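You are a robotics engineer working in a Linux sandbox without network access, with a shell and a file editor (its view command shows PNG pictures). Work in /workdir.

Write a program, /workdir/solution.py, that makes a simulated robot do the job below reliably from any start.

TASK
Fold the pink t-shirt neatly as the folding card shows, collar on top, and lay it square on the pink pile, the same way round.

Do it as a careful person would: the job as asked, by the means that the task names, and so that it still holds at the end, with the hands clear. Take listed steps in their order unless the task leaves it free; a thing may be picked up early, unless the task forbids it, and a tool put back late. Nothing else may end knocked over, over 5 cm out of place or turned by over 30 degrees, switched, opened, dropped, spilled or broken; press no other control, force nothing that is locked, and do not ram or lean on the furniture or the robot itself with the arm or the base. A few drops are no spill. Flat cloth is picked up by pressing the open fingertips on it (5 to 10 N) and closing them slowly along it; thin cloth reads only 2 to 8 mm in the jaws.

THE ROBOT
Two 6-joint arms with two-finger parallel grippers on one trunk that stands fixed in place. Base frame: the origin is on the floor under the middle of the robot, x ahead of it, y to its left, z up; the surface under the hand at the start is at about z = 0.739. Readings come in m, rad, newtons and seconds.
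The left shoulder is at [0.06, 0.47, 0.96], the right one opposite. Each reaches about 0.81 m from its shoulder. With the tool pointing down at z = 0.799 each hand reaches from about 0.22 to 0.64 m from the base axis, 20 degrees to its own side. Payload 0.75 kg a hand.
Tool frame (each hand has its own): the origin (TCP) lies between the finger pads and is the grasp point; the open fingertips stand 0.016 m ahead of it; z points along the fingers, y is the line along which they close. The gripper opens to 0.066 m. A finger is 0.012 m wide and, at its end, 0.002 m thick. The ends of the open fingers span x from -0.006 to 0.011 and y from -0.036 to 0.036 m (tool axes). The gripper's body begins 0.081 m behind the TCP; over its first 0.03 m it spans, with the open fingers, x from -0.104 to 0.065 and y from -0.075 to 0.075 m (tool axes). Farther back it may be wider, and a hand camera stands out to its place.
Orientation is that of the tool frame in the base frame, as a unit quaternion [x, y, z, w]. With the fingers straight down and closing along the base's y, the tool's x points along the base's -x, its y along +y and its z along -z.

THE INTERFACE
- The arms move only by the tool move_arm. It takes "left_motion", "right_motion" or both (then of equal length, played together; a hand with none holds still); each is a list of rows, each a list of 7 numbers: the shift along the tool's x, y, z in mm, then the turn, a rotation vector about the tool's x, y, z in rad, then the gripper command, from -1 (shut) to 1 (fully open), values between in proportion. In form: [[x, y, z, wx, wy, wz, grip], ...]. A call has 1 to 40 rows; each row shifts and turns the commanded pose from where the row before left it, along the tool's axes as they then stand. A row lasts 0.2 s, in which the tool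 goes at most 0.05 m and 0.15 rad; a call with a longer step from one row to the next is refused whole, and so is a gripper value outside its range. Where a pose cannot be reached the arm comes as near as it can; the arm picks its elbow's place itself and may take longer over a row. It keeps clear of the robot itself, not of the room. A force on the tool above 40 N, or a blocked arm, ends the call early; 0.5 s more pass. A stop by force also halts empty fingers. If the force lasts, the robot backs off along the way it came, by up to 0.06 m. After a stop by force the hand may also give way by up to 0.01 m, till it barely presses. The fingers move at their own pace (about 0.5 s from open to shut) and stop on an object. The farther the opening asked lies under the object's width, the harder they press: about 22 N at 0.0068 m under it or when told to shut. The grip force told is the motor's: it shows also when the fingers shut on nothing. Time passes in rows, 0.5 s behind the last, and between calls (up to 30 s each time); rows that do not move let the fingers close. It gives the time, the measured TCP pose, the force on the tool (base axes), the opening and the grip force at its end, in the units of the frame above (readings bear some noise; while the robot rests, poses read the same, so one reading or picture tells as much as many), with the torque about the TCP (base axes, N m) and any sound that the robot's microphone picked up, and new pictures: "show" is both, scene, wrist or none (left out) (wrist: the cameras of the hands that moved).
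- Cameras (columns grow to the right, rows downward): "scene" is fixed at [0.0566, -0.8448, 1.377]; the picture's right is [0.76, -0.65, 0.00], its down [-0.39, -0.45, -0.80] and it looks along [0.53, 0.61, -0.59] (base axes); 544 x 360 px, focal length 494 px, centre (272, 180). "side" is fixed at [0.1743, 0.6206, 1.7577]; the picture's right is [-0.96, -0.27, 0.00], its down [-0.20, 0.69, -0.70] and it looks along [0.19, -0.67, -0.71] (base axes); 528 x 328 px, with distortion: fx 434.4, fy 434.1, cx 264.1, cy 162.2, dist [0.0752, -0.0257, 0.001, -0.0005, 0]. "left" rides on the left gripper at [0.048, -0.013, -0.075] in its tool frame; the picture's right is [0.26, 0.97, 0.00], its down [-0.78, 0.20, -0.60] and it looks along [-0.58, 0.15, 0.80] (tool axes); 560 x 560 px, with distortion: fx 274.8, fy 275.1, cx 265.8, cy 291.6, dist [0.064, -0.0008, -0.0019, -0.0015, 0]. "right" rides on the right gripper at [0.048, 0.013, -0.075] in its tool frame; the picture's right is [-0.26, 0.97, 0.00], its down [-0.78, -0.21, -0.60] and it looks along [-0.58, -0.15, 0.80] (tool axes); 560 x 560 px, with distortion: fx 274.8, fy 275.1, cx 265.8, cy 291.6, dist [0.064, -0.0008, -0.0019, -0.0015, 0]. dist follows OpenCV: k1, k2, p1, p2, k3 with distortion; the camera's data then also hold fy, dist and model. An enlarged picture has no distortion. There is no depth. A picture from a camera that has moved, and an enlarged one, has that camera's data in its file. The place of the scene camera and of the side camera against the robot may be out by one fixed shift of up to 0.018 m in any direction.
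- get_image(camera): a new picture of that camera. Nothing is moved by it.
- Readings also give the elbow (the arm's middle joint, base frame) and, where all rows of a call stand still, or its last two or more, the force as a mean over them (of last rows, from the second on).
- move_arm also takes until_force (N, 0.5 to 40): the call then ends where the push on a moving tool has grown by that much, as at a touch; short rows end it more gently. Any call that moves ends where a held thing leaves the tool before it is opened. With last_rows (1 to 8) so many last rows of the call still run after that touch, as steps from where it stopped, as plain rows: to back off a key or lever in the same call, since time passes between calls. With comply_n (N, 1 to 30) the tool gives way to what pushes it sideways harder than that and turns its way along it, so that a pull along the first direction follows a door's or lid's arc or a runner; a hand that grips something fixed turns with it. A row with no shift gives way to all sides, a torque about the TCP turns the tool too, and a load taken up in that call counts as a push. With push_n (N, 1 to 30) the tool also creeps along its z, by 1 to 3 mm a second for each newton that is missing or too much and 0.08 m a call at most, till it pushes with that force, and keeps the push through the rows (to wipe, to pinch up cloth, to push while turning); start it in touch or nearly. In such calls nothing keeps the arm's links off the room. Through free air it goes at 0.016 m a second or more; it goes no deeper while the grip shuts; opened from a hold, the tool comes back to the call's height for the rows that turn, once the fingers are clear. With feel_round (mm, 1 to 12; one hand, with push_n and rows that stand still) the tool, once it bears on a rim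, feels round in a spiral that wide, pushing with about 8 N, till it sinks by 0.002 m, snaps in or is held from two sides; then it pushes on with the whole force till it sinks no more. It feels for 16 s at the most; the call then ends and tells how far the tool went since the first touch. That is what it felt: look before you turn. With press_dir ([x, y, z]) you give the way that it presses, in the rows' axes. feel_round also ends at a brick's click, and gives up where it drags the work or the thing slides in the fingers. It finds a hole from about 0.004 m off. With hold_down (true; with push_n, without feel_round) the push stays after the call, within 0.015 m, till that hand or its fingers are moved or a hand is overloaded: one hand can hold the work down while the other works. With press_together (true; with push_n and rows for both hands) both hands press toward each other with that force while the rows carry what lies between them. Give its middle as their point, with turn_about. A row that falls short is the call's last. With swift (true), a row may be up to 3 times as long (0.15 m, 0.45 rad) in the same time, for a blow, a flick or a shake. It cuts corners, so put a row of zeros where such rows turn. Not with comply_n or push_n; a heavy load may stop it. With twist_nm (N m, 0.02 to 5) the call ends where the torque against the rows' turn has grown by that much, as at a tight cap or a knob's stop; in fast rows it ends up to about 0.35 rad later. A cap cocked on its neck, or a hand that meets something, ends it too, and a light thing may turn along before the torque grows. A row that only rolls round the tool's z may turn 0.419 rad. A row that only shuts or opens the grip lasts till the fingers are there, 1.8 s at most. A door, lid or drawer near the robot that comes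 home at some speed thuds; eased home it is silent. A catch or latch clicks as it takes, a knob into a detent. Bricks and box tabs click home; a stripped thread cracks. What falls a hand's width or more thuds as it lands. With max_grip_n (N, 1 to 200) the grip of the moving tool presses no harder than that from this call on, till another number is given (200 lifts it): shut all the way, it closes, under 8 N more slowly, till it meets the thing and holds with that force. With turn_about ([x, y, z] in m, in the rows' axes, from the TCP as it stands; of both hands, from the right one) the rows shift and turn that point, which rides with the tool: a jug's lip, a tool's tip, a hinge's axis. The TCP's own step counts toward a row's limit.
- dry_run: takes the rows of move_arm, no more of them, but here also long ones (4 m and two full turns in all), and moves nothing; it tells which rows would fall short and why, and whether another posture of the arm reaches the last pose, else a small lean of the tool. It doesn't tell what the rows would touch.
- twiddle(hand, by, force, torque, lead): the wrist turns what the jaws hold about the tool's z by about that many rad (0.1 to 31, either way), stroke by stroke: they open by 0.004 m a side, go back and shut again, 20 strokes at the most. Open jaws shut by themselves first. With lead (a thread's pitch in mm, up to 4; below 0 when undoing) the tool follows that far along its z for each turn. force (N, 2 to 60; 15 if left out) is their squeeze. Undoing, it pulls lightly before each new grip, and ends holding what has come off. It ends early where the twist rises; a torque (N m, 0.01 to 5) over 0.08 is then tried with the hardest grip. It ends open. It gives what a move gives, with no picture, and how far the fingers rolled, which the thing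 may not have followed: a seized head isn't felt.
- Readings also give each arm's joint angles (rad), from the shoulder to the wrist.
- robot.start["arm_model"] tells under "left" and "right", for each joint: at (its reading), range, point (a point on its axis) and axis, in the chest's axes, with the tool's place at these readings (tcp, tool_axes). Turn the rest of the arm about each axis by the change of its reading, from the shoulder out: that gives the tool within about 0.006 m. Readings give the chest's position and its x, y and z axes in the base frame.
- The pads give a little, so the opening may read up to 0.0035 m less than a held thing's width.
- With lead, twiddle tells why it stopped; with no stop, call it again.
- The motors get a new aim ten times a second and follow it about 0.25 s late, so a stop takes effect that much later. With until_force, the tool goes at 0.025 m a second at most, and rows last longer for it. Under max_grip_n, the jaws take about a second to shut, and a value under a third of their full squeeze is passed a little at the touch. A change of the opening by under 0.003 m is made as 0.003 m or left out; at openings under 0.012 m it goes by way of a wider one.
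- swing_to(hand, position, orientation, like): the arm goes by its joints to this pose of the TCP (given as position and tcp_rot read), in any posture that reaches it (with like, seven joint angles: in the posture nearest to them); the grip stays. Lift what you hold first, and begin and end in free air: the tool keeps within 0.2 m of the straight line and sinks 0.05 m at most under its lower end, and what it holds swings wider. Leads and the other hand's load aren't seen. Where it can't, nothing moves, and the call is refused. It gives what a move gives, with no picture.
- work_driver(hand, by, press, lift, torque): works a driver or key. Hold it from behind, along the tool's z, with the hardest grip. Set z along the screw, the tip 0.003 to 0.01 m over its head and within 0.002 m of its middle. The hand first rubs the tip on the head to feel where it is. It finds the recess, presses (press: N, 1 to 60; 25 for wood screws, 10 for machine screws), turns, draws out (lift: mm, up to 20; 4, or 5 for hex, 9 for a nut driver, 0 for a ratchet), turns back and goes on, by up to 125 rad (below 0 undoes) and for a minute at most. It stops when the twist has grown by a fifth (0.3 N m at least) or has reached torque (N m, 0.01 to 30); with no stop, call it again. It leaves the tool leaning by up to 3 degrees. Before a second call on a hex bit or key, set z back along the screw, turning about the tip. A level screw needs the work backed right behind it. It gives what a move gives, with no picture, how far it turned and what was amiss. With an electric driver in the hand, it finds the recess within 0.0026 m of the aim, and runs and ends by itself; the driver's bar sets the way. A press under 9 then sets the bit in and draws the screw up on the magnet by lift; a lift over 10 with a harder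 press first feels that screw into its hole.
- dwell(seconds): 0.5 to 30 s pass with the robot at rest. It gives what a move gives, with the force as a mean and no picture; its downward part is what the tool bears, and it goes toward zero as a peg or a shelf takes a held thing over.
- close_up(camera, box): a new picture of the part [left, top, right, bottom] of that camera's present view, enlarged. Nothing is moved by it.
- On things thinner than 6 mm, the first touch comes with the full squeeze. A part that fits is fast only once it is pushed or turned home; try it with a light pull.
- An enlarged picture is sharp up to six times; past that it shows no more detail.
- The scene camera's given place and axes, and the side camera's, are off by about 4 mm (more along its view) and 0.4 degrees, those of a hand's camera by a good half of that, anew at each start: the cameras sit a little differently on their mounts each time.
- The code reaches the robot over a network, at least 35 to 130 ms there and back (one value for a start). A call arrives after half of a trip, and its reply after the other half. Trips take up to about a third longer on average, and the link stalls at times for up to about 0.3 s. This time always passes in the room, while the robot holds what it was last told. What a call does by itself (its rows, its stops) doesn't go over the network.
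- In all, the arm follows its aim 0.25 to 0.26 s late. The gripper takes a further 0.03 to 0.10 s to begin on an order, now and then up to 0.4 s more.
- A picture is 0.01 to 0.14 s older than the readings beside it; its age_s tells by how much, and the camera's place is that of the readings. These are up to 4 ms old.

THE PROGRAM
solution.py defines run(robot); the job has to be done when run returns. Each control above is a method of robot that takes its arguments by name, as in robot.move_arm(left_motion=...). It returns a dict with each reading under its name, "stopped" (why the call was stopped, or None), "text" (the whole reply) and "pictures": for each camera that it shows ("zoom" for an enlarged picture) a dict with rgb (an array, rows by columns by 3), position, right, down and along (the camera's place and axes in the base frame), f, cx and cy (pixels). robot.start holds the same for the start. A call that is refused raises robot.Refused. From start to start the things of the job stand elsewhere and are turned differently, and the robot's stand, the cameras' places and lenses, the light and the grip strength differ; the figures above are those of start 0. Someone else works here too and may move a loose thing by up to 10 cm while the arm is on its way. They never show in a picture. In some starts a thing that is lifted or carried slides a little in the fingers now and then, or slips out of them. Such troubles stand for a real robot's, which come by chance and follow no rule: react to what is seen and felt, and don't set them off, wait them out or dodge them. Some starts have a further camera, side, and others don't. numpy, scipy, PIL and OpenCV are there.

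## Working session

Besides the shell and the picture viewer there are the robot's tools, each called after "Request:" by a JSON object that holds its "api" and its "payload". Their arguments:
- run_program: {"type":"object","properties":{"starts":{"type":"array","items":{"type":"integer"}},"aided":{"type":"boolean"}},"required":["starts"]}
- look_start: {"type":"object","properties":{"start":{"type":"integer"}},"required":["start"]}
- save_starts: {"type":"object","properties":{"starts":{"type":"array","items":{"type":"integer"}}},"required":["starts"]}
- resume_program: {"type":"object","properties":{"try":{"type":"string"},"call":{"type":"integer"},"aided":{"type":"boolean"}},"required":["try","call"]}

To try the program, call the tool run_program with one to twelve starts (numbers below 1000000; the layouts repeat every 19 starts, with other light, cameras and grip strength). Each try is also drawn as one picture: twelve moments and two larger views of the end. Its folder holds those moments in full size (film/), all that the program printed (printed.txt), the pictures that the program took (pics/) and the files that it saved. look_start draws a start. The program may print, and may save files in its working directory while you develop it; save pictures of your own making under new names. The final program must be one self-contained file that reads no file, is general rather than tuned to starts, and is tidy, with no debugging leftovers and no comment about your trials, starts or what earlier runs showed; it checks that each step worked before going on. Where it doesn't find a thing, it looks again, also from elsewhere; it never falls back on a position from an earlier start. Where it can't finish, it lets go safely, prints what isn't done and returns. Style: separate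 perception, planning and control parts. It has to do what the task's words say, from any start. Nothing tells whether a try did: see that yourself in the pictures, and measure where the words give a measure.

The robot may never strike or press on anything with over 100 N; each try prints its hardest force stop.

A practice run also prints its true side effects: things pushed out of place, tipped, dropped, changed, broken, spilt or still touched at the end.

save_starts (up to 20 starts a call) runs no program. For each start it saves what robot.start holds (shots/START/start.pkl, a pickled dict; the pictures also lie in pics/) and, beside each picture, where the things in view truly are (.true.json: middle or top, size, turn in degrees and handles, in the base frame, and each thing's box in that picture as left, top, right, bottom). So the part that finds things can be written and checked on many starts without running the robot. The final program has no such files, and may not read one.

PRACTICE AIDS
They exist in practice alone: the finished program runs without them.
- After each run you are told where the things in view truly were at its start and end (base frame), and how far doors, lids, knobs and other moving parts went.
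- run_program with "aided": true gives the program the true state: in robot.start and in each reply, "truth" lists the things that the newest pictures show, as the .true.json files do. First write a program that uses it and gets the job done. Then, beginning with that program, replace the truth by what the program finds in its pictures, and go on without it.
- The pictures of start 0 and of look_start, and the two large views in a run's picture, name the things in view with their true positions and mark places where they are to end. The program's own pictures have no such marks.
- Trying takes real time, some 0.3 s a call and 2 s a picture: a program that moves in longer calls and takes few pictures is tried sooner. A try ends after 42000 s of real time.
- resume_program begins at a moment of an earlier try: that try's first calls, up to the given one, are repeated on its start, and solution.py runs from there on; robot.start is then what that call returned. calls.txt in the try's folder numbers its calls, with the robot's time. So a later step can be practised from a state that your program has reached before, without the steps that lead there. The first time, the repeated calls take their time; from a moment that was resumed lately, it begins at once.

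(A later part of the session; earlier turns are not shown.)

View /tmp/m.png

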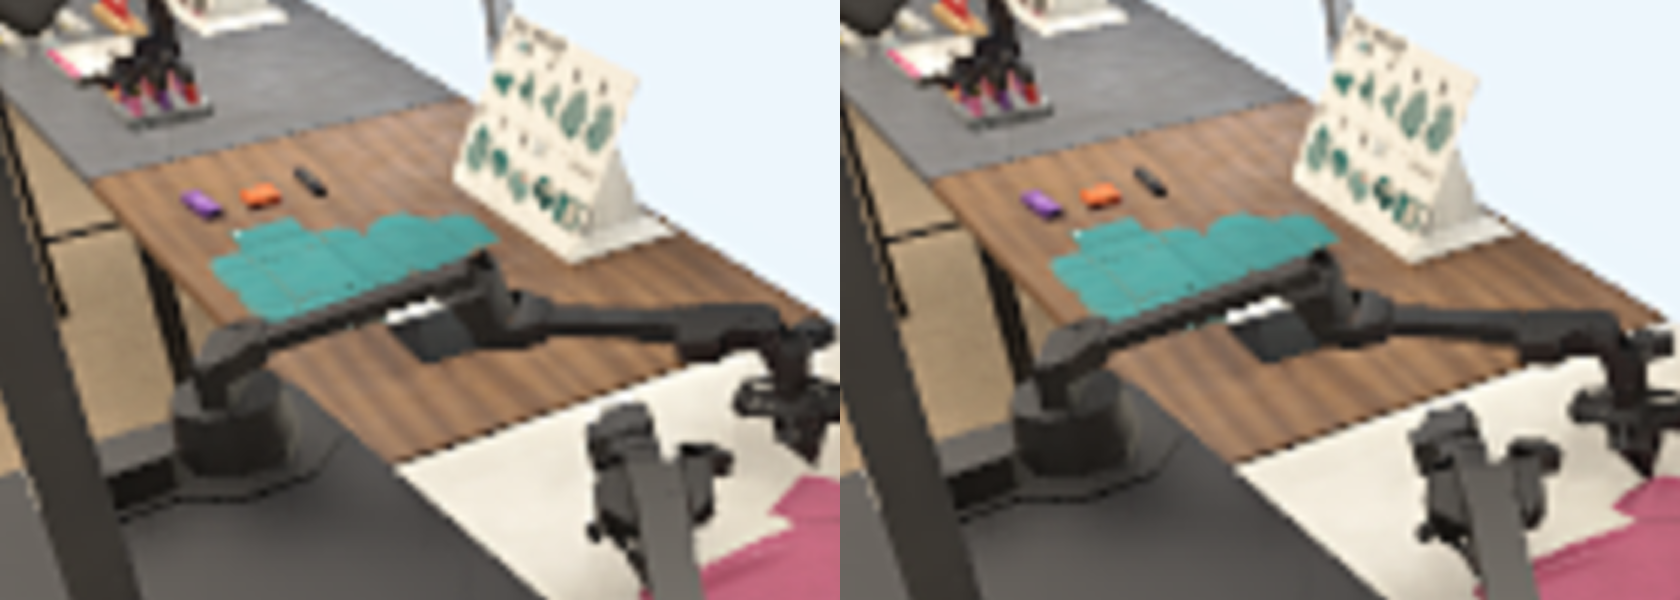

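```bash
cd /workdir && ls dev dev/src && wc -l dev/src/*.py && cat dev/build.sh && cat dev/src/a_geometry.py
```

```text
dev:
build.sh
cal.pkl
cal.py
caltest.py
cards.pkl
cards.py
common8.py
ctrack.py
devlog.py
e1.py
e10.py
e2.py
e3.py
e4.py
e5.py
e6.py
e7.py
e8.py
e9.py
fake.py
fake_hooks.py
geo.py
hooks.py
hz.sh
jmax.py
kin.py
land.py
lib0.py
m.py
mm.py
mont.py
pile0.py
pile1.py
ptrack.py
queue.txt
resume.py
sol.py
sol_v11.py
src
src_v11
src_v20
src_v8
state.py
state_0.pkl
state_11.pkl
state_6.pkl
state_8.pkl
sub.py
surv.py

dev/src:
a_geometry.py
b_perception.py
c_planning.py
d_control.py
e_task.py
  226 dev/src/a_geometry.py
  335 dev/src/b_perception.py
  179 dev/src/c_planning.py
  150 dev/src/d_control.py
  351 dev/src/e_task.py
 1241 total
#!/bin/bash
cd /workdir; if [ $# -gt 0 ]; then cat dev/src/*.py dev/devlog.py "$@" > solution.py; else cat dev/src/*.py > solution.py; fi
cat dev/src/*.py > dev/sol.py; python3 -m py_compile solution.py; date
"""Fold a t-shirt as the folding card shows and lay it square on its pile."""
import re
from collections import namedtuple
from contextlib import suppress
from functools import cached_property

import cv2
import numpy as np
from scipy import ndimage
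from scipy.optimize import least_squares
from scipy.spatial.transform import Rotation

HANDS = ("left", "right")
SIDE = {"left": 1, "right": -1}
UP = np.array([0.0, 0.0, 1.0])
FINGERS_DOWN = np.diag([-1.0, 1.0, -1.0])
TIP = np.array([0.0025, 0.0, 0.016])  # middle of the fingertips in the tool frame
FULL_OPENING = 0.066
NOMINAL_TABLE = 0.74


class Trouble(Exception):
    """A step did not work."""


class Slip(Trouble):
    """The cloth has left a hand that was meant to hold it."""


# ----------------------------------------------------------------------------------------------
# Geometry
# ----------------------------------------------------------------------------------------------

Pose = namedtuple("Pose", "p R")


def unit(v):
    v = np.asarray(v, float)
    return v / np.linalg.norm(v)


def turn(rotvec):
    return cv2.Rodrigues(np.asarray(rotvec, float))[0]


def rotvec(matrix):
    return Rotation.from_matrix(matrix).as_rotvec()


def heading(angle):
    return np.array([np.cos(angle), np.sin(angle), 0.0])


def bearing(v):
    return np.arctan2(v[1], v[0])


def wrap(angle):
    return (angle + np.pi) % (2 * np.pi) - np.pi


def tool_axes(yaw, lean=0.0, toward=0.0):
    """Fingers down, turned by yaw, then leaned so that they point toward a bearing."""
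    return turn(np.cross(heading(toward), UP) * lean) @ turn(UP * yaw) @ FINGERS_DOWN


def between(a, b, t):
    return Pose(a.p + (b.p - a.p) * t, turn(rotvec(b.R @ a.R.T) * t) @ a.R)


def steps_between(a, b, shift, angle):
    """How many steps of at most this shift and angle lead from one pose to another."""
    return int(max(np.linalg.norm(b.p - a.p) / shift, np.linalg.norm(rotvec(b.R @ a.R.T)) / angle)) + 1


def through(poses, shift):
    """Steps from the first pose through all the others."""
    return [between(a, b, t) for a, b in zip(poses, poses[1:])
            for t in np.linspace(0, 1, steps_between(a, b, shift, 0.12) + 1)[1:]]


def shifted(pose, by):
    return Pose(pose.p + by, pose.R)


class Frame(namedtuple("Frame", "origin yaw")):
    """A level frame on a garment: u runs toward its collar, v to the left."""

    def to_base(self, u, v, height=0.0):
        return self.origin + self.direction(u, v) + np.multiply.outer(height, UP)

    def direction(self, u, v):
        return (np.multiply.outer(u, heading(self.yaw))
                + np.multiply.outer(v, heading(self.yaw + np.pi / 2)))

    def to_local(self, points):
        return ((points - self.origin) @ turn(UP * self.yaw))[..., :2]

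    def moved(self, u, v, angle=0.0):
        return Frame(self.to_base(u, v), self.yaw + angle)


def outline_distance(points, polygon):
    """Distance of each point outside a clockwise polygon, and the outward normal there."""
    side = np.roll(polygon, -1, axis=0) - polygon
    offset = points[:, None] - polygon
    along = np.clip((offset * side).sum(-1) / (side * side).sum(-1), 0, 1)
    gap = np.linalg.norm(offset - along[..., None] * side, axis=-1)
    rows, nearest = np.arange(len(points)), gap.argmin(1)
    normal = (side[:, ::-1] * [-1, 1] / np.linalg.norm(side, axis=1)[:, None])[nearest]
    angles = np.arctan2(offset[..., 1], offset[..., 0])
    inside = np.abs(wrap(np.roll(angles, -1, axis=1) - angles).sum(1)) > np.pi
    return gap[rows, nearest] * np.where(inside, -1, 1), normal


def clipped(polygon, normal, limit):
    """The part of a polygon that reaches no farther than a limit along a normal."""
    beyond, corners = polygon @ normal - limit, []
    for a, b, at_a, at_b in zip(polygon, np.roll(polygon, -1, axis=0), beyond, np.roll(beyond, -1)):
        if at_a < 0:
            corners.append(a)
        if (at_a < 0) != (at_b < 0):
            corners.append(a + (b - a) * at_a / (at_a - at_b))
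    return np.array(corners)


class ArmModel:
    """An arm as its motors read it, and the errors that set the true hand apart from that.

    errors: joint offsets (6), sag of four joints under weight (4), shift of the base (3),
    shift and turn of the hand camera on its mount (6).
    """

    ERROR_SPREAD = np.r_[0.02, 0.015, 0.02, 0.06, 0.04, 0.06, 0.008, 0.012, 0.03, 0.02,
                         [0.004] * 3, [0.002] * 3, [0.005] * 3]
    REACH = 0.592  # from the shoulder to the wrist, with the elbow still a little bent
    HAND = 0.216  # from the wrist to the fingertips
    STAND = 0.255  # the gripper's body has to stay this far ahead to clear the robot's stand

    def __init__(self, start, hand):
        model, chest = start["arm_model"][hand], np.array(start["chest position"])
        self.used = [i for i, axis in enumerate(model["axis"]) if np.linalg.norm(axis) > 0.5]
        self.home = np.array(model["at"])[self.used]
        self.limits = np.array(model["range"])[self.used]
        self.points = np.array(model["point"])[self.used] + chest
        self.axes = [unit(model["axis"][i]) for i in self.used]
        self.tool = Pose(model["tcp"] + chest, turn(rotvec(np.array(model["tool_axes"]).T)))
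        self.shoulder = self.points[1]
        self.errors = np.zeros(len(self.ERROR_SPREAD))

    def forward(self, q):
        """The TCP's pose at these joint angles, and its Jacobian."""
        R, t, points, axes = np.eye(3), np.zeros(3), [], []
        for point, axis, angle in zip(self.points, self.axes, q - self.home):
            points.append(R @ point + t)
            axes.append(R @ axis)
            joint = turn(axis * angle)
            R, t = R @ joint, t + R @ (point - joint @ point)
        pose = Pose(R @ self.tool.p + t, R @ self.tool.R)
        return pose, np.vstack([np.cross(axes, pose.p - np.array(points)).T, np.transpose(axes)])

    def true_forward(self, q):
        """The TCP's true pose, its Jacobian, and how the errors move the hand camera about it."""
        levers = self.forward(q)[1][2, 1:5]
        offsets = self.errors[:6] + np.r_[0, self.errors[6:10] * levers, 0]
        pose, jacobian = self.forward(q + offsets)
        by_errors = np.hstack([jacobian, jacobian[:, 1:5] * levers, np.eye(6, 3),
                               np.kron(np.eye(2), pose.R)])
        return shifted(pose, self.errors[10:13]), jacobian, by_errors

    def corrected(self, q, read):
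        """Where a pose that rides on the hand truly is, given where it is read."""
        nominal, true = self.forward(q)[0], self.true_forward(q)[0]
        R = true.R @ nominal.R.T
        return Pose(true.p + R @ (read.p - nominal.p), R @ read.R)

    def corrected_camera(self, q, read):
        tool = self.forward(q)[0]
        R = turn(tool.R @ self.errors[16:])
        place = tool.p + tool.R @ self.errors[13:16] + R @ (read.p - tool.p)
        return self.corrected(q, Pose(place, R @ read.R))

    def stretch(self, tip):
        """How far the wrist is beyond the arm's reach with the fingertips at a pose."""
        return np.linalg.norm(tip.p - self.HAND * tip.R[:, 2] - self.shoulder) - self.REACH

    def crowding(self, tip):
        """How far the gripper's body is too near the stand."""
        return self.STAND - (tip.p - 0.14 * tip.R[:, 2])[0]

    def strain(self, tip):
        return max(self.stretch(tip), self.crowding(tip), 0.0)

    def leaned(self, tip):
        """A fingertip pose, leaned about the closing line as far as it takes to reach it."""
        return min((Pose(tip.p, tip.R @ turn([0, lean, 0]))
                    for lean in sorted(np.linspace(-0.8, 0.8, 81), key=abs)), key=self.strain)

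    def within_reach(self, tip):
        """A fingertip pose, leaned as far as it takes to clear the stand and to reach it."""
        for _ in range(3):
            tip = Pose(tip.p, turn([0, np.clip(self.crowding(tip) / 0.14, 0, 0.3), 0]) @ tip.R)
            if self.stretch(tip) > 0:
                way, fingers = tip.p - self.shoulder, tip.R[:, 2]
                far = np.linalg.norm(way)
                allowed = (far ** 2 + self.HAND ** 2 - self.REACH ** 2) / (2 * far * self.HAND)
                lean = np.arccos(fingers @ way / far) - np.arccos(min(allowed, 0.97))
                tip = Pose(tip.p, turn(unit(np.cross(fingers, way)) * lean) @ tip.R)
        return tip

    def solve(self, tip, q):
        """Joint angles near q that truly bring the fingertips to a pose; its place comes first."""
        low, high = self.limits.T + [[0.015], [-0.015]]
        weight = np.array([1, 1, 1, 0.03, 0.03, 0.03])
        for _ in range(40):
            tool, jacobian, _ = self.true_forward(q)
            miss = np.r_[tip.p - tool.p - tool.R @ TIP, rotvec(tip.R @ tool.R.T)] * weight
            jacobian[:3] += np.cross(jacobian[3:].T, tool.R @ TIP).T
            jacobian *= weight[:, None]
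            for _ in range(2):
                step = jacobian.T @ np.linalg.solve(jacobian @ jacobian.T + 1e-5 * np.eye(6), miss)
                jacobian[:, ((q <= low) & (step < 0)) | ((q >= high) & (step > 0))] = 0
            if np.abs(step).max() < 1e-4:
                break
            q = np.clip(q + step * min(1, 0.15 / np.abs(step).max()), low, high)
        return q
```

```bash
cd /workdir && cat dev/src/c_planning.py dev/src/d_control.py
```

```text
# ----------------------------------------------------------------------------------------------
# Planning
# ----------------------------------------------------------------------------------------------

# Left hand's place and yaw in degrees, and the spot of the shirt that it points at; mirrored for the right.
SURVEY = [((0.30, 0.16, 1.05), -20, (0.22, 0.00)), ((0.42, 0.20, 1.02), 25, (0.25, 0.05)),
          ((0.30, 0.26, 0.95), -60, (0.20, 0.05)), ((0.27, 0.14, 0.93), -10, (0.10, 0.05)),
          ((0.44, 0.24, 0.92), -85, (0.28, 0.10)), ((0.40, 0.14, 0.93), -20, (0.33, 0.03))]
ACROSS = 0.06  # how far past the robot's middle an upright hand reaches with ease
HEM_LINE = 0.287  # how far ahead the hem has to lie to be pinched from the robot's side
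NOSE = 0.08  # room on the table that the gripper's body needs ahead of the fingers, by the sloping card
SPLAY = 0.26  # lean that keeps the grippers apart when they work side by side
TOWING = np.radians(55)  # how far a side is swung up while the shirt is towed by it


def aimed(place, yaw, target):
    """The fingertips at a place, pointing at a target."""
    sight = unit(target - place)
    return Pose(np.array(place, float), tool_axes(yaw, min(np.arccos(-sight[2]), 0.8), bearing(sight)))


def survey_poses(shirt):
    offset = np.clip((shirt.to_base(0.2, 0) - [0.44, 0, 0]) * [0.7, 0.5, 0], [-0.01, -0.06, 0], 0.06)
    return [{name: aimed(place * np.array([1, SIDE[name], 1]) + offset, np.radians(yaw) * SIDE[name],
                         shirt.to_base(u, v * SIDE[name])) for name in HANDS}
            for place, yaw, (u, v) in SURVEY]


def overview_poses(middle):
    """Both hands over the work, with their cameras looking inward."""
    above = np.array([min(middle.origin[0], 0.46), np.clip(middle.origin[1], -0.02, 0.04),
                      middle.origin[2] + 0.27])
    return {name: aimed(above + [0, 0.16 * SIDE[name], 0], -1.75 * SIDE[name],
                        middle.to_base(0, 0.07 * SIDE[name])) for name in HANDS}


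def plan_view_pose(name, model, frame):
    """One hand with its camera as straight over a folded shirt as the arm reaches."""
    level = Frame(frame.origin, np.clip(wrap(frame.yaw), -0.6, 0.6))
    pose = aimed(level.to_base(0.035, 0, 0.235), level.yaw - 0.26 * SIDE[name], level.to_base(-0.065, 0))
    return shifted(pose, heading(bearing(model.shoulder - pose.p)) * 0.8 * max(model.stretch(pose), 0))


def rest_pose(name, table):
    return Pose(np.array([0.33, 0.2 * SIDE[name], table + 0.27]), FINGERS_DOWN)


def jaw_yaw(across, near=0.0):
    """The yaw nearest to another at which the fingers close along a direction."""
    return near + wrap(2 * (bearing(across) - np.pi / 2 - near)) / 2


class Pinch:
    """One hand's way to pinch up an edge of a garment.

    The outer fingertip lands on the table just beyond the edge and the inner one on the cloth; the
    tool is tilted so that both touch. The inner one then stays while the outer one scoops the edge
    up. edge and outward are given in the garment's frame.
    """

    GAP = 0.009

    def __init__(self, edge, outward, bite, thickness, yaw=0.0, lean=0.0):
        self.edge, self.outward, self.yaw, self.lean = np.array(edge), unit(outward), yaw, lean
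        self.span, self.thickness = bite + self.GAP, thickness
        self.opening, self.tilt = np.hypot(thickness, self.span), np.arctan2(thickness, self.span)
        self.held = self.edge - bite * self.outward

    def pose(self, model, frame, height=0.0):
        """The open fingertips' pose on the cloth, or over it."""
        outward = frame.direction(*self.outward)
        across = UP * np.sin(self.tilt) - outward * np.cos(self.tilt)
        place = frame.to_base(*self.edge, height) + outward * self.GAP + across * self.opening / 2
        axes = tool_axes(jaw_yaw(outward, self.yaw), self.tilt, bearing(-outward))
        return model.leaned(Pose(place, axes @ turn([0, self.lean, 0])))

    def stroke(self, frame):
        """How the hand moves while it shuts."""
        return -(self.span / 2 - 0.003) * frame.direction(*self.outward) - UP * self.thickness / 2


def side_pinches(near):
    """The near hand takes the cuff; the other reaches across for the side seam by the hem."""
    side, far = SIDE[near], HANDS[near == "left"]
    return {near: Pinch((0.284, 0.228 * side), (-0.52, 0.85 * side), 0.016, 0.002),
            far: Pinch((0.025, 0.1505 * side), (0, side), 0.020, 0.0015)}


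def hem_pinches():
    return {name: Pinch((0, 0.066 * side), (-0.94, 0.34 * side), 0.022, 0.005, side * np.pi / 2, SPLAY)
            for name, side in SIDE.items()}


def hem_poses(shirt, u, height, apart, yaw=np.pi / 2):
    """Both hands side by side over the shirt."""
    return {name: Pose(shirt.to_base(u, side * apart / 2, height),
                       tool_axes(shirt.yaw + side * yaw, SPLAY, shirt.yaw - side * np.pi / 2))
            for name, side in SIDE.items()}


def spare_reach(model, packet, side):
    return -model.stretch(Pose(packet.to_base(0, FOLD * side), FINGERS_DOWN))


def packet_pinch(model, packet, side, deeper):
    """The more the fingers are tilted, the less they shear the two halves; but it costs reach."""
    tilted = np.interp(spare_reach(model, packet, side), [0.0, 0.09], [0, 1])
    return Pinch((0.006, FOLD * side), (0, side), 0.026 - 0.002 * tilted + deeper,
                 0.008 + 0.013 * tilted + deeper / 2)


def towed(shirt, y):
    """Where a sideways pull that brings the hem to y leaves the shirt.

    Limp cloth follows only a little turn and forward shift for each length that it is pulled.
    """
    way = abs(y - shirt.origin[1])
    yaw = shirt.yaw - np.clip(shirt.yaw, -2 * way, 2 * way)
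    x = shirt.origin[0] + np.clip(HEM_LINE - shirt.origin[0], -0.1 * way, 0.15 * way)
    return Frame(np.array([x, y, shirt.origin[2]]), yaw)


def side_arc(shirt, held, phase):
    """Where a held spot of a side goes as that side swings over by an angle, never taut."""
    u, v = held
    hinge = FOLD + np.interp(u, [0, MIDDLE], [-0.001, 0.010])  # the bend takes up some cloth
    radius = abs(v) - hinge
    return shirt.to_base(u, np.sign(v) * (hinge + radius * np.cos(phase)),
                         0.011 + 0.003 * phase + 0.72 * radius * np.sin(phase))


def side_swing(start, shirt, held, axes, phases):
    """Fingertip poses from where a hand is, along a side's arc, to new tool axes."""
    off, end = start.p - side_arc(shirt, held, phases[0]), Pose(start.p, axes)
    return [Pose(side_arc(shirt, held, phase) + off * max(0, 1 - 2 * t), between(start, end, t).R)
            for phase, t in zip(phases, np.linspace(0, 1, len(phases)))][1:]


def beside(pile, side, model, table, nearest, farthest):
    """Where the packet lies, face down, to be turned over onto the pile like a page.

    It is as nearly parallel to the pile as the table's edge, the card and the arm's reach allow.
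    """
    def cost(place):
        short = max(-spare_reach(model, place, side), 0)  # a lean makes up for some of it
        depth = place.to_base(*np.vstack([PACKET, (NOSE - short, 0.16 * side)]).T)[:, 0]
        excess = max(nearest - depth.min(), depth.max() - farthest, short - 0.04, 0)
        return 20 * excess + abs(place.yaw - pile.yaw)

    foot = Frame(np.r_[pile.origin[:2], table], pile.yaw)
    return min((foot.moved(0, 0, off).moved(0, side * (0.196 + 0.07 * abs(off)))
                for off in np.linspace(-0.8, 0.8, 81)), key=cost)


def page_turn(start, pinch, packet, pile, farthest):
    """Fingertip poses that stand the packet up against the pile and draw it over on top.

    Its lower edge never hangs free, or the side would drop open. The fingers roll over with it, as
    far as the card lets the gripper, so that its two halves stay in line.
    """
    def axes(frame, lean):
        return (turn(frame.direction(side, 0) * (pinch.tilt + lean))
                @ turn(UP * (frame.yaw - packet.yaw)) @ start.R)

    u, side = pinch.edge[0], pinch.outward[1]
    lean = max((lean for lean in np.linspace(0.5, 1.15, 14)
                if pile.to_base(NOSE, -side * (FOLD + 0.12 * np.sin(lean)))[0] < farthest), default=0.5)
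    end = pile.moved(u + 0.04 * side * (packet.yaw - pile.yaw), -pinch.held[1] - 0.022 * side)
    return through([start,
                    Pose(packet.to_base(u, 0.04 * side, 0.05), start.R),
                    Pose(packet.to_base(u, -0.03 * side, 0.112), axes(packet, -0.2)),
                    Pose(packet.to_base(u, -0.10 * side, 0.128), axes(packet, 0.2)),
                    Pose(end.to_base(0, 0.10 * side, 0.110), axes(pile, 0.6 * lean)),
                    Pose(end.to_base(0, 0.04 * side, 0.074), axes(pile, 0.9 * lean)),
                    Pose(end.to_base(0, 0, 0.016), axes(pile, lean))], 0.022)


# ----------------------------------------------------------------------------------------------
# Control
# ----------------------------------------------------------------------------------------------

class Hand:
    """Turns true fingertip poses into commands for one arm, leading its joints by their friction."""

    FRICTION_LEAD = np.array([0.002, 0.009, 0.009, 0.004, 0.002, 0.005])

    def __init__(self, name, start):
        self.name, self.model = name, ArmModel(start, name)
        self.update(start)
        self.opening = self.read_opening
        self.restart()

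    def update(self, reply):
        self.q = np.array(reply[f"{self.name}_joint angles"])[self.model.used]
        self.read = Pose(np.array(reply[f"{self.name}_position"]),
                         Rotation.from_quat(reply[f"{self.name}_tcp_rot"]).as_matrix())
        self.force = np.array(reply[f"{self.name}_contact_force"])
        self.read_opening = reply[f"{self.name}_opening"]

    def restart(self):
        """Take up from where the hand is."""
        self.command, self.aim, self.aim_q = self.read, self.tip, self.q
        self.lead, self.trim = np.zeros(6), np.zeros(3)

    @property
    def tip(self):
        tool = self.model.corrected(self.q, self.read)
        return shifted(tool, tool.R @ TIP)

    @property
    def holds(self):
        return self.opening == 0 and self.read_opening > 0.0004

    def command_for(self, aim):
        """The next pose to command; the tool leans outward where the arm is too short."""
        self.trim = self.trim * np.exp(-np.linalg.norm(aim.p - self.aim.p) / 0.08)
        q = self.model.solve(self.model.within_reach(shifted(aim, self.trim)), self.aim_q)
        self.lead = np.clip(self.lead + (q - self.aim_q) / 0.004, -1, 1)
        self.aim, self.aim_q = aim, q
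        return self.model.forward(q + self.lead * self.FRICTION_LEAD)[0]

    def row(self, command, opening):
        row = [*(self.command.R.T @ (command.p - self.command.p) * 1000),
               *rotvec(self.command.R.T @ command.R),
               np.clip(2 * opening / FULL_OPENING - 1, -1, 1)]
        self.command, self.opening = command, opening
        return [float(value) for value in row]


class Rig:
    """Both arms and the cameras."""

    def __init__(self, robot):
        self.robot = robot
        self.hands = {name: Hand(name, robot.start) for name in HANDS}
        self.models = {name: hand.model for name, hand in self.hands.items()}
        self.calibration = Calibration(self.models)

    def views(self, reply):
        return [self.calibration.place(View(name, picture, self.hands[name].q if name in HANDS else None))
                for name, picture in (reply.get("pictures") or {}).items()]

    def look(self, *cameras):
        return [view for camera in cameras for view in self.views(self.robot.get_image(camera=camera))]

    def follow(self, paths, openings=None):
        """Play equally long lists of fingertip poses, while the jaws go evenly to new openings."""
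        hands, openings = [self.hands[name] for name in paths], openings or {}
        holding = [hand for hand in hands if hand.holds and not openings.get(hand.name)]
        count = len(paths[hands[0].name])
        grips = [np.linspace(hand.opening, openings.get(hand.name, hand.opening), count + 1)[1:]
                 for hand in hands]
        done = 0
        while done < count:
            rows, reached = [], []
            for i in range(done, count):
                before = np.array([hand.aim_q for hand in hands])
                legs = [(hand.command, hand.command_for(paths[hand.name][i])) for hand in hands]
                joint_turn = np.abs([hand.aim_q for hand in hands] - before).max()
                parts = max(int(joint_turn / 0.3) + 1, *(steps_between(*leg, 0.048, 0.145) for leg in legs))
                for part in range(1, parts + 1):
                    rows.append([hand.row(between(*leg, part / parts), grip[i])
                                 for hand, leg, grip in zip(hands, legs, grips)])
                    reached.append(i)
            stopped_in = self._play(hands, rows)
            if not all(hand.holds for hand in holding):
                raise Slip("the cloth slipped out of the fingers")
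            done = count if stopped_in is None else max(reached[stopped_in], done + 1)

    def _play(self, hands, rows):
        """Send rows; returns the row in which a change of the grip ended them, or None."""
        for first in range(0, len(rows), 40):
            reply = self.robot.move_arm(**{f"{hand.name}_motion": list(motion) for hand, motion
                                           in zip(hands, zip(*rows[first:first + 40]))})
            stop = reply["stopped"]
            for hand in self.hands.values():
                hand.update(reply)
            for hand in hands:
                if stop or f"{hand.name} hand out of reach" in reply["text"]:
                    hand.restart()
            if stop and "left the tool" not in stop:
                raise Trouble(f"the arm was stopped ({stop})")
            if stop:
                row = re.search(r"row (\d+)", stop)
                return min(first + (int(row[1]) if row else 40), len(rows)) - 1
        return None

    def glide(self, goals, openings=None, step=0.035, rows=1):
        """Go straight to a pose with each of the hands named."""
        starts = {name: self.hands[name].aim for name in goals}
        rows = max(rows, *(steps_between(starts[name], goals[name], step, 0.12) for name in goals))
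        self.follow({name: [between(starts[name], goal, (i + 1) / rows) for i in range(rows)]
                     for name, goal in goals.items()}, openings)

    def shift(self, shifts, openings=None, step=0.035, rows=1):
        self.glide({name: shifted(self.hands[name].aim, by) for name, by in shifts.items()},
                   openings, step, rows)

    def stay(self, names, openings=None, rows=1):
        self.shift(dict.fromkeys(names, 0.0), openings, rows=rows)

    def settle(self, names, tolerance=0.002, axes=(1, 1, 1)):
        """Trim the commands until the fingertips are where they are aimed."""
        for _ in range(2):
            misses = {name: (self.hands[name].aim.p - self.hands[name].tip.p) * axes for name in names}
            off = [name for name in names if np.linalg.norm(misses[name]) > tolerance]
            if not off:
                return
            for name in off:
                self.hands[name].trim += np.clip(0.8 * misses[name], -0.015, 0.015)
            self.stay(off)

    def press(self, names, force):
        """Sink from just over a surface until the fingertips bear on it with about this force."""
        for _ in range(8):
            shifts = {}
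            for name in names:
                hand = self.hands[name]
                missing = force - hand.force[2]
                if missing > 1.5:
                    reach = np.linalg.norm((hand.aim.p - hand.model.shoulder)[:2])
                    shifts[name] = -UP * np.clip(missing * 0.002 * reach ** 2, 0.001, 0.004)
            if not shifts:
                return
            self.shift(shifts)
```

```bash
cd /workdir && cat dev/src/e_task.py
```

```text
# ----------------------------------------------------------------------------------------------
# The job
# ----------------------------------------------------------------------------------------------

class Job:
    """The steps of the card. shirt is the garment's frame, and outline its present shape in it."""

    ATTEMPTS = 3
    TRAVEL = 0.045  # step of a move through free air

    def __init__(self, robot):
        self.rig = Rig(robot)
        self.hands, self.models = self.rig.hands, self.rig.models
        self.shirt, self.outline, self.edge_height = None, PATTERN, CLOTH
        self.pile, self.table, self.nearest, self.farthest = None, NOMINAL_TABLE, None, None

    def steps(self):
        return [("find the shirt", self.survey),
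                ("find the pile", self.find_pile),
                ("fold the first side in", lambda: self.fold_side(self.pile_hand)),
                ("fold the second side in", lambda: self.fold_side(self.free_hand)),
                ("fold the hem up", self.fold_hem),
                ("lay the shirt on the pile, collar on top", self.lay_on_pile),
                ("have it neat and square with the pile", self.inspect)]

    @property
    def pile_hand(self):
        return "left" if self.pile.origin[1] > 0 else "right"

    @property
    def free_hand(self):
        return HANDS[self.pile_hand == "left"]

    # Looking

    def look_from(self, poses):
        self.rig.glide(poses, dict.fromkeys(poses, FULL_OPENING), self.TRAVEL)
        return self.rig.look(*poses)

    def look_down_on(self, frame, name):
        return self.look_from({name: plan_view_pose(name, self.models[name], frame)})[0]

    def survey(self):
        """Find the spread shirt, and calibrate the arms and cameras on it."""
        views = self.rig.views(self.rig.robot.start)
        ahead = Frame(np.array([HEM_LINE, 0, self.table]), 0.0)
        for _ in range(self.ATTEMPTS):
            for poses in survey_poses(find_flat_shirt(views, self.table) or ahead):
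                views += self.look_from(poses)
            guess = find_flat_shirt(views, self.table)
            if guess:
                self.shirt, share = self.rig.calibration.fit(views, guess)
                for hand in self.hands.values():
                    hand.aim = hand.tip
                if share > 0.75:
                    self.table = self.shirt.origin[2]
                    return
            views = self.look_from({name: rest_pose(name, self.table) for name in HANDS})
        raise Trouble("no spread shirt is in view")

    def find_pile(self):
        views = [view for view in self.rig.views(self.rig.robot.start) if view.camera not in HANDS]
        for name, y in (("right", -0.40), ("right", -0.55), ("left", 0.40)):
            for x in (0.27, 0.45):
                views += self.look_from({name: aimed(np.array([0.36, y, self.table + 0.34]),
                                                     -0.26 * SIDE[name], np.array([x, y, self.table]))})
            for guess in spot_piles(views, self.shirt):
                if self.look_at_pile(guess):
                    lying = np.vstack([self.shirt.to_base(*PATTERN.T), self.pile.to_base(*PILE.T)])
                    self.nearest = max(lying[:, 0].min() - 0.02, 0.19)
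                    return
        raise Trouble("no pile is in view")

    def look_at_pile(self, guess):
        """Measure the pile from straight above, following it if it is not where it was thought."""
        name = "left" if guess.origin[1] > 0 else "right"
        for _ in range(self.ATTEMPTS):
            foot = Frame(np.r_[guess.origin[:2], self.table], guess.yaw)
            view = self.look_down_on(Frame(foot.to_base(0, 0, 2 * LAYER), foot.yaw), name)
            guess = read_pile(view, foot)
            if guess is None:
                return False
            if np.linalg.norm(foot.to_local(guess.origin)) < 0.025:
                self.pile, self.farthest = guess, room_behind(view, guess, self.table)
                return True
        return False

    def look_at_shirt(self):
        """Update the shirt's frame; returns how far its edges are off the expected outline."""
        middle = self.shirt.moved(*(self.outline.min(0) + self.outline.max(0)) / 2)
        views = self.look_from(overview_poses(middle))
        self.shirt, _ = refind(views, self.shirt, self.outline, self.edge_height)
        return max(misfit(views, self.shirt, self.outline, self.edge_height, self.pile))

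    def check_shape(self):
        if self.look_at_shirt() > 0.04 and self.look_at_shirt() > 0.04:
            raise Trouble("the shirt does not lie as it should")

    # Handling cloth

    def slide(self, spots, goal, yaw=0.0, opening=0.0):
        """Press fingertips on spots of the garment and slide it to a new frame."""
        def poses(t, height):
            frame = Frame(start.origin + t * (goal.origin - start.origin), start.yaw + t * angle)
            upright = {name: Pose(frame.to_base(*spot, height), tool_axes(yaw + t * angle))
                       for name, spot in spots.items()}
            return {name: self.models[name].leaned(pose) if opening else pose
                    for name, pose in upright.items()}

        start, angle = self.shirt, wrap(goal.yaw - self.shirt.yaw)
        self.rig.glide(poses(0, 0.06), dict.fromkeys(spots, opening), self.TRAVEL)
        self.rig.glide(poses(0, self.edge_height), step=0.016)
        legs = int(np.linalg.norm(goal.origin - start.origin) / 0.1) + 1
        for leg in range(1, legs + 1):
            self.rig.press(spots, 7)
            self.rig.glide({name: Pose(np.r_[pose.p[:2], self.hands[name].aim.p[2]], pose.R)
                            for name, pose in poses(leg / legs, 0).items()}, step=0.018, rows=2)
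        self.rig.shift(dict.fromkeys(spots, UP * 0.06), step=0.025)
        self.shirt = goal

    def pinch(self, pinches, frames):
        """Press the open fingertips on the cloth and close them slowly along it."""
        def poses(height):
            return {name: pinch.pose(self.models[name], frames[name], height) for name, pinch in pinches.items()}

        openings = {name: pinch.opening for name, pinch in pinches.items()}
        self.rig.glide(poses(0.024), openings, rows=2)
        self.rig.settle(pinches, 0.003, (1, 1, 0))
        self.rig.glide(poses(0), step=0.012)
        self.rig.press(pinches, 8)
        self.rig.shift({name: pinch.stroke(frames[name]) for name, pinch in pinches.items()},
                       dict.fromkeys(pinches, 0), rows=int(max(openings.values()) / 0.0035))

    def take(self, pinches):
        """Sight an edge from close by and pinch it up; returns the garment's frame as each hand saw it."""
        empty, seen = pinches, dict.fromkeys(pinches, self.shirt)
        for _ in range(self.ATTEMPTS):
            for view in self.look_from({name: pinch.pose(self.models[name], seen[name], 0.045)
                                        for name, pinch in empty.items()}):
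                edge = pinches[view.camera].edge
                seen[view.camera], share = fit_outline(
                    [view], seen[view.camera], self.outline, self.edge_height,
                    keep=lambda u, v: np.hypot(u - edge[0], v - edge[1]) < 0.085)
                if share < 0.3:
                    raise Slip("the cloth's edge is not under the fingers")
            self.pinch(empty, seen)
            empty = {name: pinch for name, pinch in pinches.items() if not self.hands[name].holds}
            if not empty:
                return seen
            self.rig.shift(dict.fromkeys(empty, UP * 0.03))
        raise Slip("the fingers do not catch the cloth")

    def release(self, ways, opening=0.022):
        """Open the hands, draw them off the cloth's edge, each along its own way, and lift them."""
        self.rig.shift({name: 0.25 * way + UP * 0.003 for name, way in ways.items()},
                       dict.fromkeys(ways, opening), rows=2)
        self.rig.follow({name: [shifted(self.hands[name].aim, way * part + UP * lift) for part, lift
                                in [(0.25, 0), (0.5, 0), (0.75, 0), (0.8, 0.025), (0.8, 0.06)]]
                         for name, way in ways.items()})

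    def put_back(self, pinches):
        """Lay out flat again whatever is still held, and look afresh."""
        holding = {name: pinch for name, pinch in pinches.items() if self.hands[name].holds}
        empty = [name for name in HANDS if name not in holding]
        if empty:
            self.rig.shift(dict.fromkeys(empty, UP * 0.05))
            self.rig.glide({name: rest_pose(name, self.table) for name in empty}, step=self.TRAVEL)
        if holding:
            self.rig.glide({name: pinch.pose(self.models[name], self.shirt, 0.012)
                            for name, pinch in holding.items()}, step=0.02)
            self.release({name: self.shirt.direction(*0.03 * pinch.outward) for name, pinch in holding.items()})
        self.look_at_shirt()

    def persist(self, pinches, move):
        """Make a move with pinched cloth, starting over if the cloth gets away."""
        for _ in range(self.ATTEMPTS - 1):
            try:
                return move(pinches)
            except Slip:
                self.put_back(pinches)
        return move(pinches)

    # Sides and sleeves in

    def fold_side(self, near):
        self.persist(side_pinches(near), self.swing_side)
        self.outline = clipped(self.outline, (0, SIDE[near]), FOLD)
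        self.edge_height += 0.001
        self.check_shape()

    def offer_side(self, far, pinch):
        """Slide the shirt toward the far hand until that reaches the side to be folded."""
        for _ in range(self.ATTEMPTS):
            past = -SIDE[far] * self.shirt.to_base(*pinch.edge)[1]
            if past < ACROSS or self.models[far].strain(pinch.pose(self.models[far], self.shirt)) < 0.002:
                return
            lead = (self.outline[:, 1] * SIDE[far]).max() - 0.025
            spots = {far: (0.31, SIDE[far] * min(lead, 0.16)),
                     HANDS[far == "left"]: (max(0.05, 0.295 - self.shirt.origin[0]), SIDE[far] * min(lead, 0.08))}
            self.slide(spots, towed(self.shirt, self.shirt.origin[1] + SIDE[far] * (past - ACROSS + 0.005)))
            self.check_shape()

    def swing_side(self, pinches):
        """Lift a side, tow the shirt by it to where the arms can finish, and lay it over."""
        def swing(frames, axes, phases):
            self.rig.follow({name: side_swing(self.hands[name].aim, frames[name], pinches[name].held,
                                              axes[name], phases) for name in pinches})

        near, far = pinches
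        side = SIDE[near]
        self.offer_side(far, pinches[far])
        seen = self.take(pinches)
        swing(seen, {name: self.hands[name].aim.R for name in pinches}, np.linspace(0, TOWING, 5))
        goal = towed(self.shirt, side * 0.012)
        taut = goal.moved(0, side * 0.014, side * 0.025)
        axes = {near: tool_axes(goal.yaw + 0.5 * side), far: tool_axes(goal.yaw)}
        self.rig.glide({name: Pose(side_arc(taut, pinch.held, TOWING), axes[name])
                        for name, pinch in pinches.items()}, step=0.022)
        self.shirt = goal
        swing(dict.fromkeys(pinches, goal), axes, np.linspace(TOWING, np.pi / 2, 4))
        collar, share = fit_outline(self.rig.look(near), goal, self.outline, CLOTH,
                                    keep=lambda u, v: (u > 0.33) & (side * v < 0.06))
        if share > 0.5:
            neck = collar.to_base(NECK, 0)
            self.shirt = Frame(neck, bearing(neck - goal.origin)).moved(-NECK, 0)
        outward = self.shirt.direction(0, side)
        axes = {near: tool_axes(goal.yaw - 0.5 * side), far: tool_axes(goal.yaw, 0.65, bearing(outward))}
        swing(dict.fromkeys(pinches, self.shirt), axes, np.linspace(np.pi / 2, np.pi, 9))
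        self.release(dict.fromkeys(pinches, 0.018 * (UP - outward)), 0.018)

    # Hem up to the shoulders

    def fold_hem(self):
        self.persist(hem_pinches(), self.swing_hem)
        self.shirt, self.outline, self.edge_height = self.shirt.moved(MIDDLE, 0), PACKET, 0.008
        self.check_shape()

    def offer_hem(self):
        """Slide the shirt to where both hands get at its hem."""
        for _ in range(self.ATTEMPTS):
            x, y = self.shirt.origin[0], self.shirt.to_base(NECK, 0)[1]
            if x > HEM_LINE - 0.012 and abs(y) < 0.045:
                return
            self.slide({"left": (max(0.06, 0.3 - x), 0.0), "right": (0.35, 0.0)},
                       Frame(np.array([max(x, HEM_LINE + 0.003), 0, self.table]), 0.0))
            self.check_shape()

    def swing_hem(self, pinches):
        """Lift the hem, which draws the collar nearer, and lay it on the shoulders."""
        self.offer_hem()
        self.rig.glide(hem_poses(self.shirt, 0.08, 0.16, 0.26, 0.0), step=self.TRAVEL)
        self.rig.glide(hem_poses(self.shirt, 0.03, 0.10, 0.22, 1.2), step=self.TRAVEL)
        self.take(pinches)
        apart = np.linalg.norm(self.hands["left"].aim.p - self.hands["right"].aim.p)
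        self.rig.glide(hem_poses(self.shirt, 0.0, 0.17, apart), step=0.022)
        self.rig.glide(hem_poses(self.shirt, 0.11, 0.15, apart), step=0.025)
        views = self.rig.look(*HANDS)
        spine = Chart(self.shirt, (0.12, 0.45), (-0.04, 0.04), 0.002)
        neck = spine.u[np.cumsum(spine.cloth(views, CLOTH).mean(1)).argmax()]
        self.shirt, _ = fit_outline(views, self.shirt.moved(neck - NECK, 0), self.outline, CLOTH,
                                    keep=lambda u, v: u > 0.29)
        self.rig.follow({name: [shifted(between(self.hands[name].aim, end, t), UP * 0.1 * t * (1 - t))
                                for t in np.linspace(0, 1, 10)[1:]]
                         for name, end in hem_poses(self.shirt, 0.372, 0.017, apart + 0.008, 1.75).items()})
        self.release(dict.fromkeys(pinches, self.shirt.direction(0.036, 0) + UP * 0.02), 0.025)
        self.rig.glide({name: Pose(np.array([0.42, 0.16 * side, self.table + 0.21]), tool_axes(0.6 * side))
                        for name, side in SIDE.items()}, step=self.TRAVEL)

    # Collar on top, square on the pile

    def lay_on_pile(self):
        self.persist({}, lambda _: self.turn_over())

    def bring_beside_pile(self):
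        name, side = self.pile_hand, SIDE[self.free_hand]
        for attempt in range(self.ATTEMPTS + 1):
            if not self.look_at_pile(self.pile):
                self.find_pile()
            goal = beside(self.pile, side, self.models[name], self.table, self.nearest, self.farthest)
            slack = 1 + attempt / 2
            if (np.linalg.norm(self.shirt.origin - goal.origin) < 0.011 * slack
                    and abs(self.shirt.yaw - goal.yaw) < 0.05 * slack):
                return
            self.rig.glide({name: Pose(self.shirt.to_base(-0.04, 0, 0.2), FINGERS_DOWN)}, step=self.TRAVEL)
            self.slide({name: (-0.015, -0.01 * side)}, goal,
                       bearing(self.shirt.origin - self.models[name].shoulder), 0.064)
            self.shirt, _ = refind([self.look_down_on(self.shirt, name)], self.shirt, PACKET, self.edge_height)
        raise Trouble("the folded shirt does not come to lie beside the pile")

    def take_packet(self):
        """Pinch all layers of the folded shirt at the side away from the pile."""
        name, side = self.pile_hand, SIDE[self.free_hand]
        for deeper, enough in ((0, 0.0048), (0.006, 0.004), (0.012, 0.003)):
            pinch = packet_pinch(self.models[name], self.shirt, side, deeper)
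            self.rig.glide({name: pinch.pose(self.models[name], self.shirt, 0.05)}, step=self.TRAVEL)
            self.pinch({name: pinch}, {name: self.shirt})
            if self.hands[name].read_opening > enough:
                return pinch
            self.release({name: self.shirt.direction(0, 0.03 * side)}, 0.03)
        raise Slip("the fingers do not catch the cloth")

    def turn_over(self):
        name = self.pile_hand
        self.rig.glide({self.free_hand: rest_pose(self.free_hand, self.table)}, step=self.TRAVEL)
        self.bring_beside_pile()
        pinch = self.take_packet()
        self.rig.follow({name: page_turn(self.hands[name].aim, pinch, self.shirt, self.pile, self.farthest)})
        self.release({name: self.pile.direction(0, 0.05 * SIDE[name]) + UP * 0.016}, 0.03)

    def inspect(self):
        view = self.look_down_on(self.pile, self.pile_hand)
        star = find_star(view, self.pile, LAYER)
        if star is None:
            raise Trouble("the shirt's front does not show on the pile")
        off = np.abs(self.pile.to_local(star.to_base(-STAR, 0))).max()
        sticks_out, _ = misfit([view], self.pile, PACKET, 0.75 * LAYER)
        if max(off, sticks_out) > 0.025:
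            raise Trouble(f"the shirt is {1000 * max(off, sticks_out):.0f} mm off the pile's edges")
        if abs(star.yaw - self.pile.yaw) > np.radians(12):
            raise Trouble("the shirt lies askew on the pile")

    def clear_away(self):
        """Set down what is held, and bring both hands clear of the work."""
        holding = [name for name, hand in self.hands.items() if hand.holds]
        for name in holding:
            place = self.hands[name].aim.p
            over_pile = np.abs(self.pile.to_local(place)).max() < 0.13
            floor = self.pile.origin[2] if over_pile else self.table
            with suppress(Trouble):
                self.rig.shift({name: UP * min(floor + 0.03 - place[2], 0)}, step=0.02)
                self.release({name: np.zeros(3)})
        with suppress(Trouble):
            self.rig.shift({name: UP * max(self.table + 0.2 - hand.aim.p[2], 0)
                            for name, hand in self.hands.items()})
            self.rig.glide({name: rest_pose(name, self.table) for name in HANDS},
                           dict.fromkeys(HANDS, FULL_OPENING), self.TRAVEL)


def run(robot):
    job = Job(robot)
    steps = job.steps()
    try:
        while steps:
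            steps[0][1]()
            steps.pop(0)
        print("Done: the shirt is folded and lies square on the pile.")
    except (Trouble, robot.Refused) as trouble:
        print(f"Not done: {'; '.join(name for name, _ in steps)}. Reason: {trouble}.")
    job.clear_away()
```

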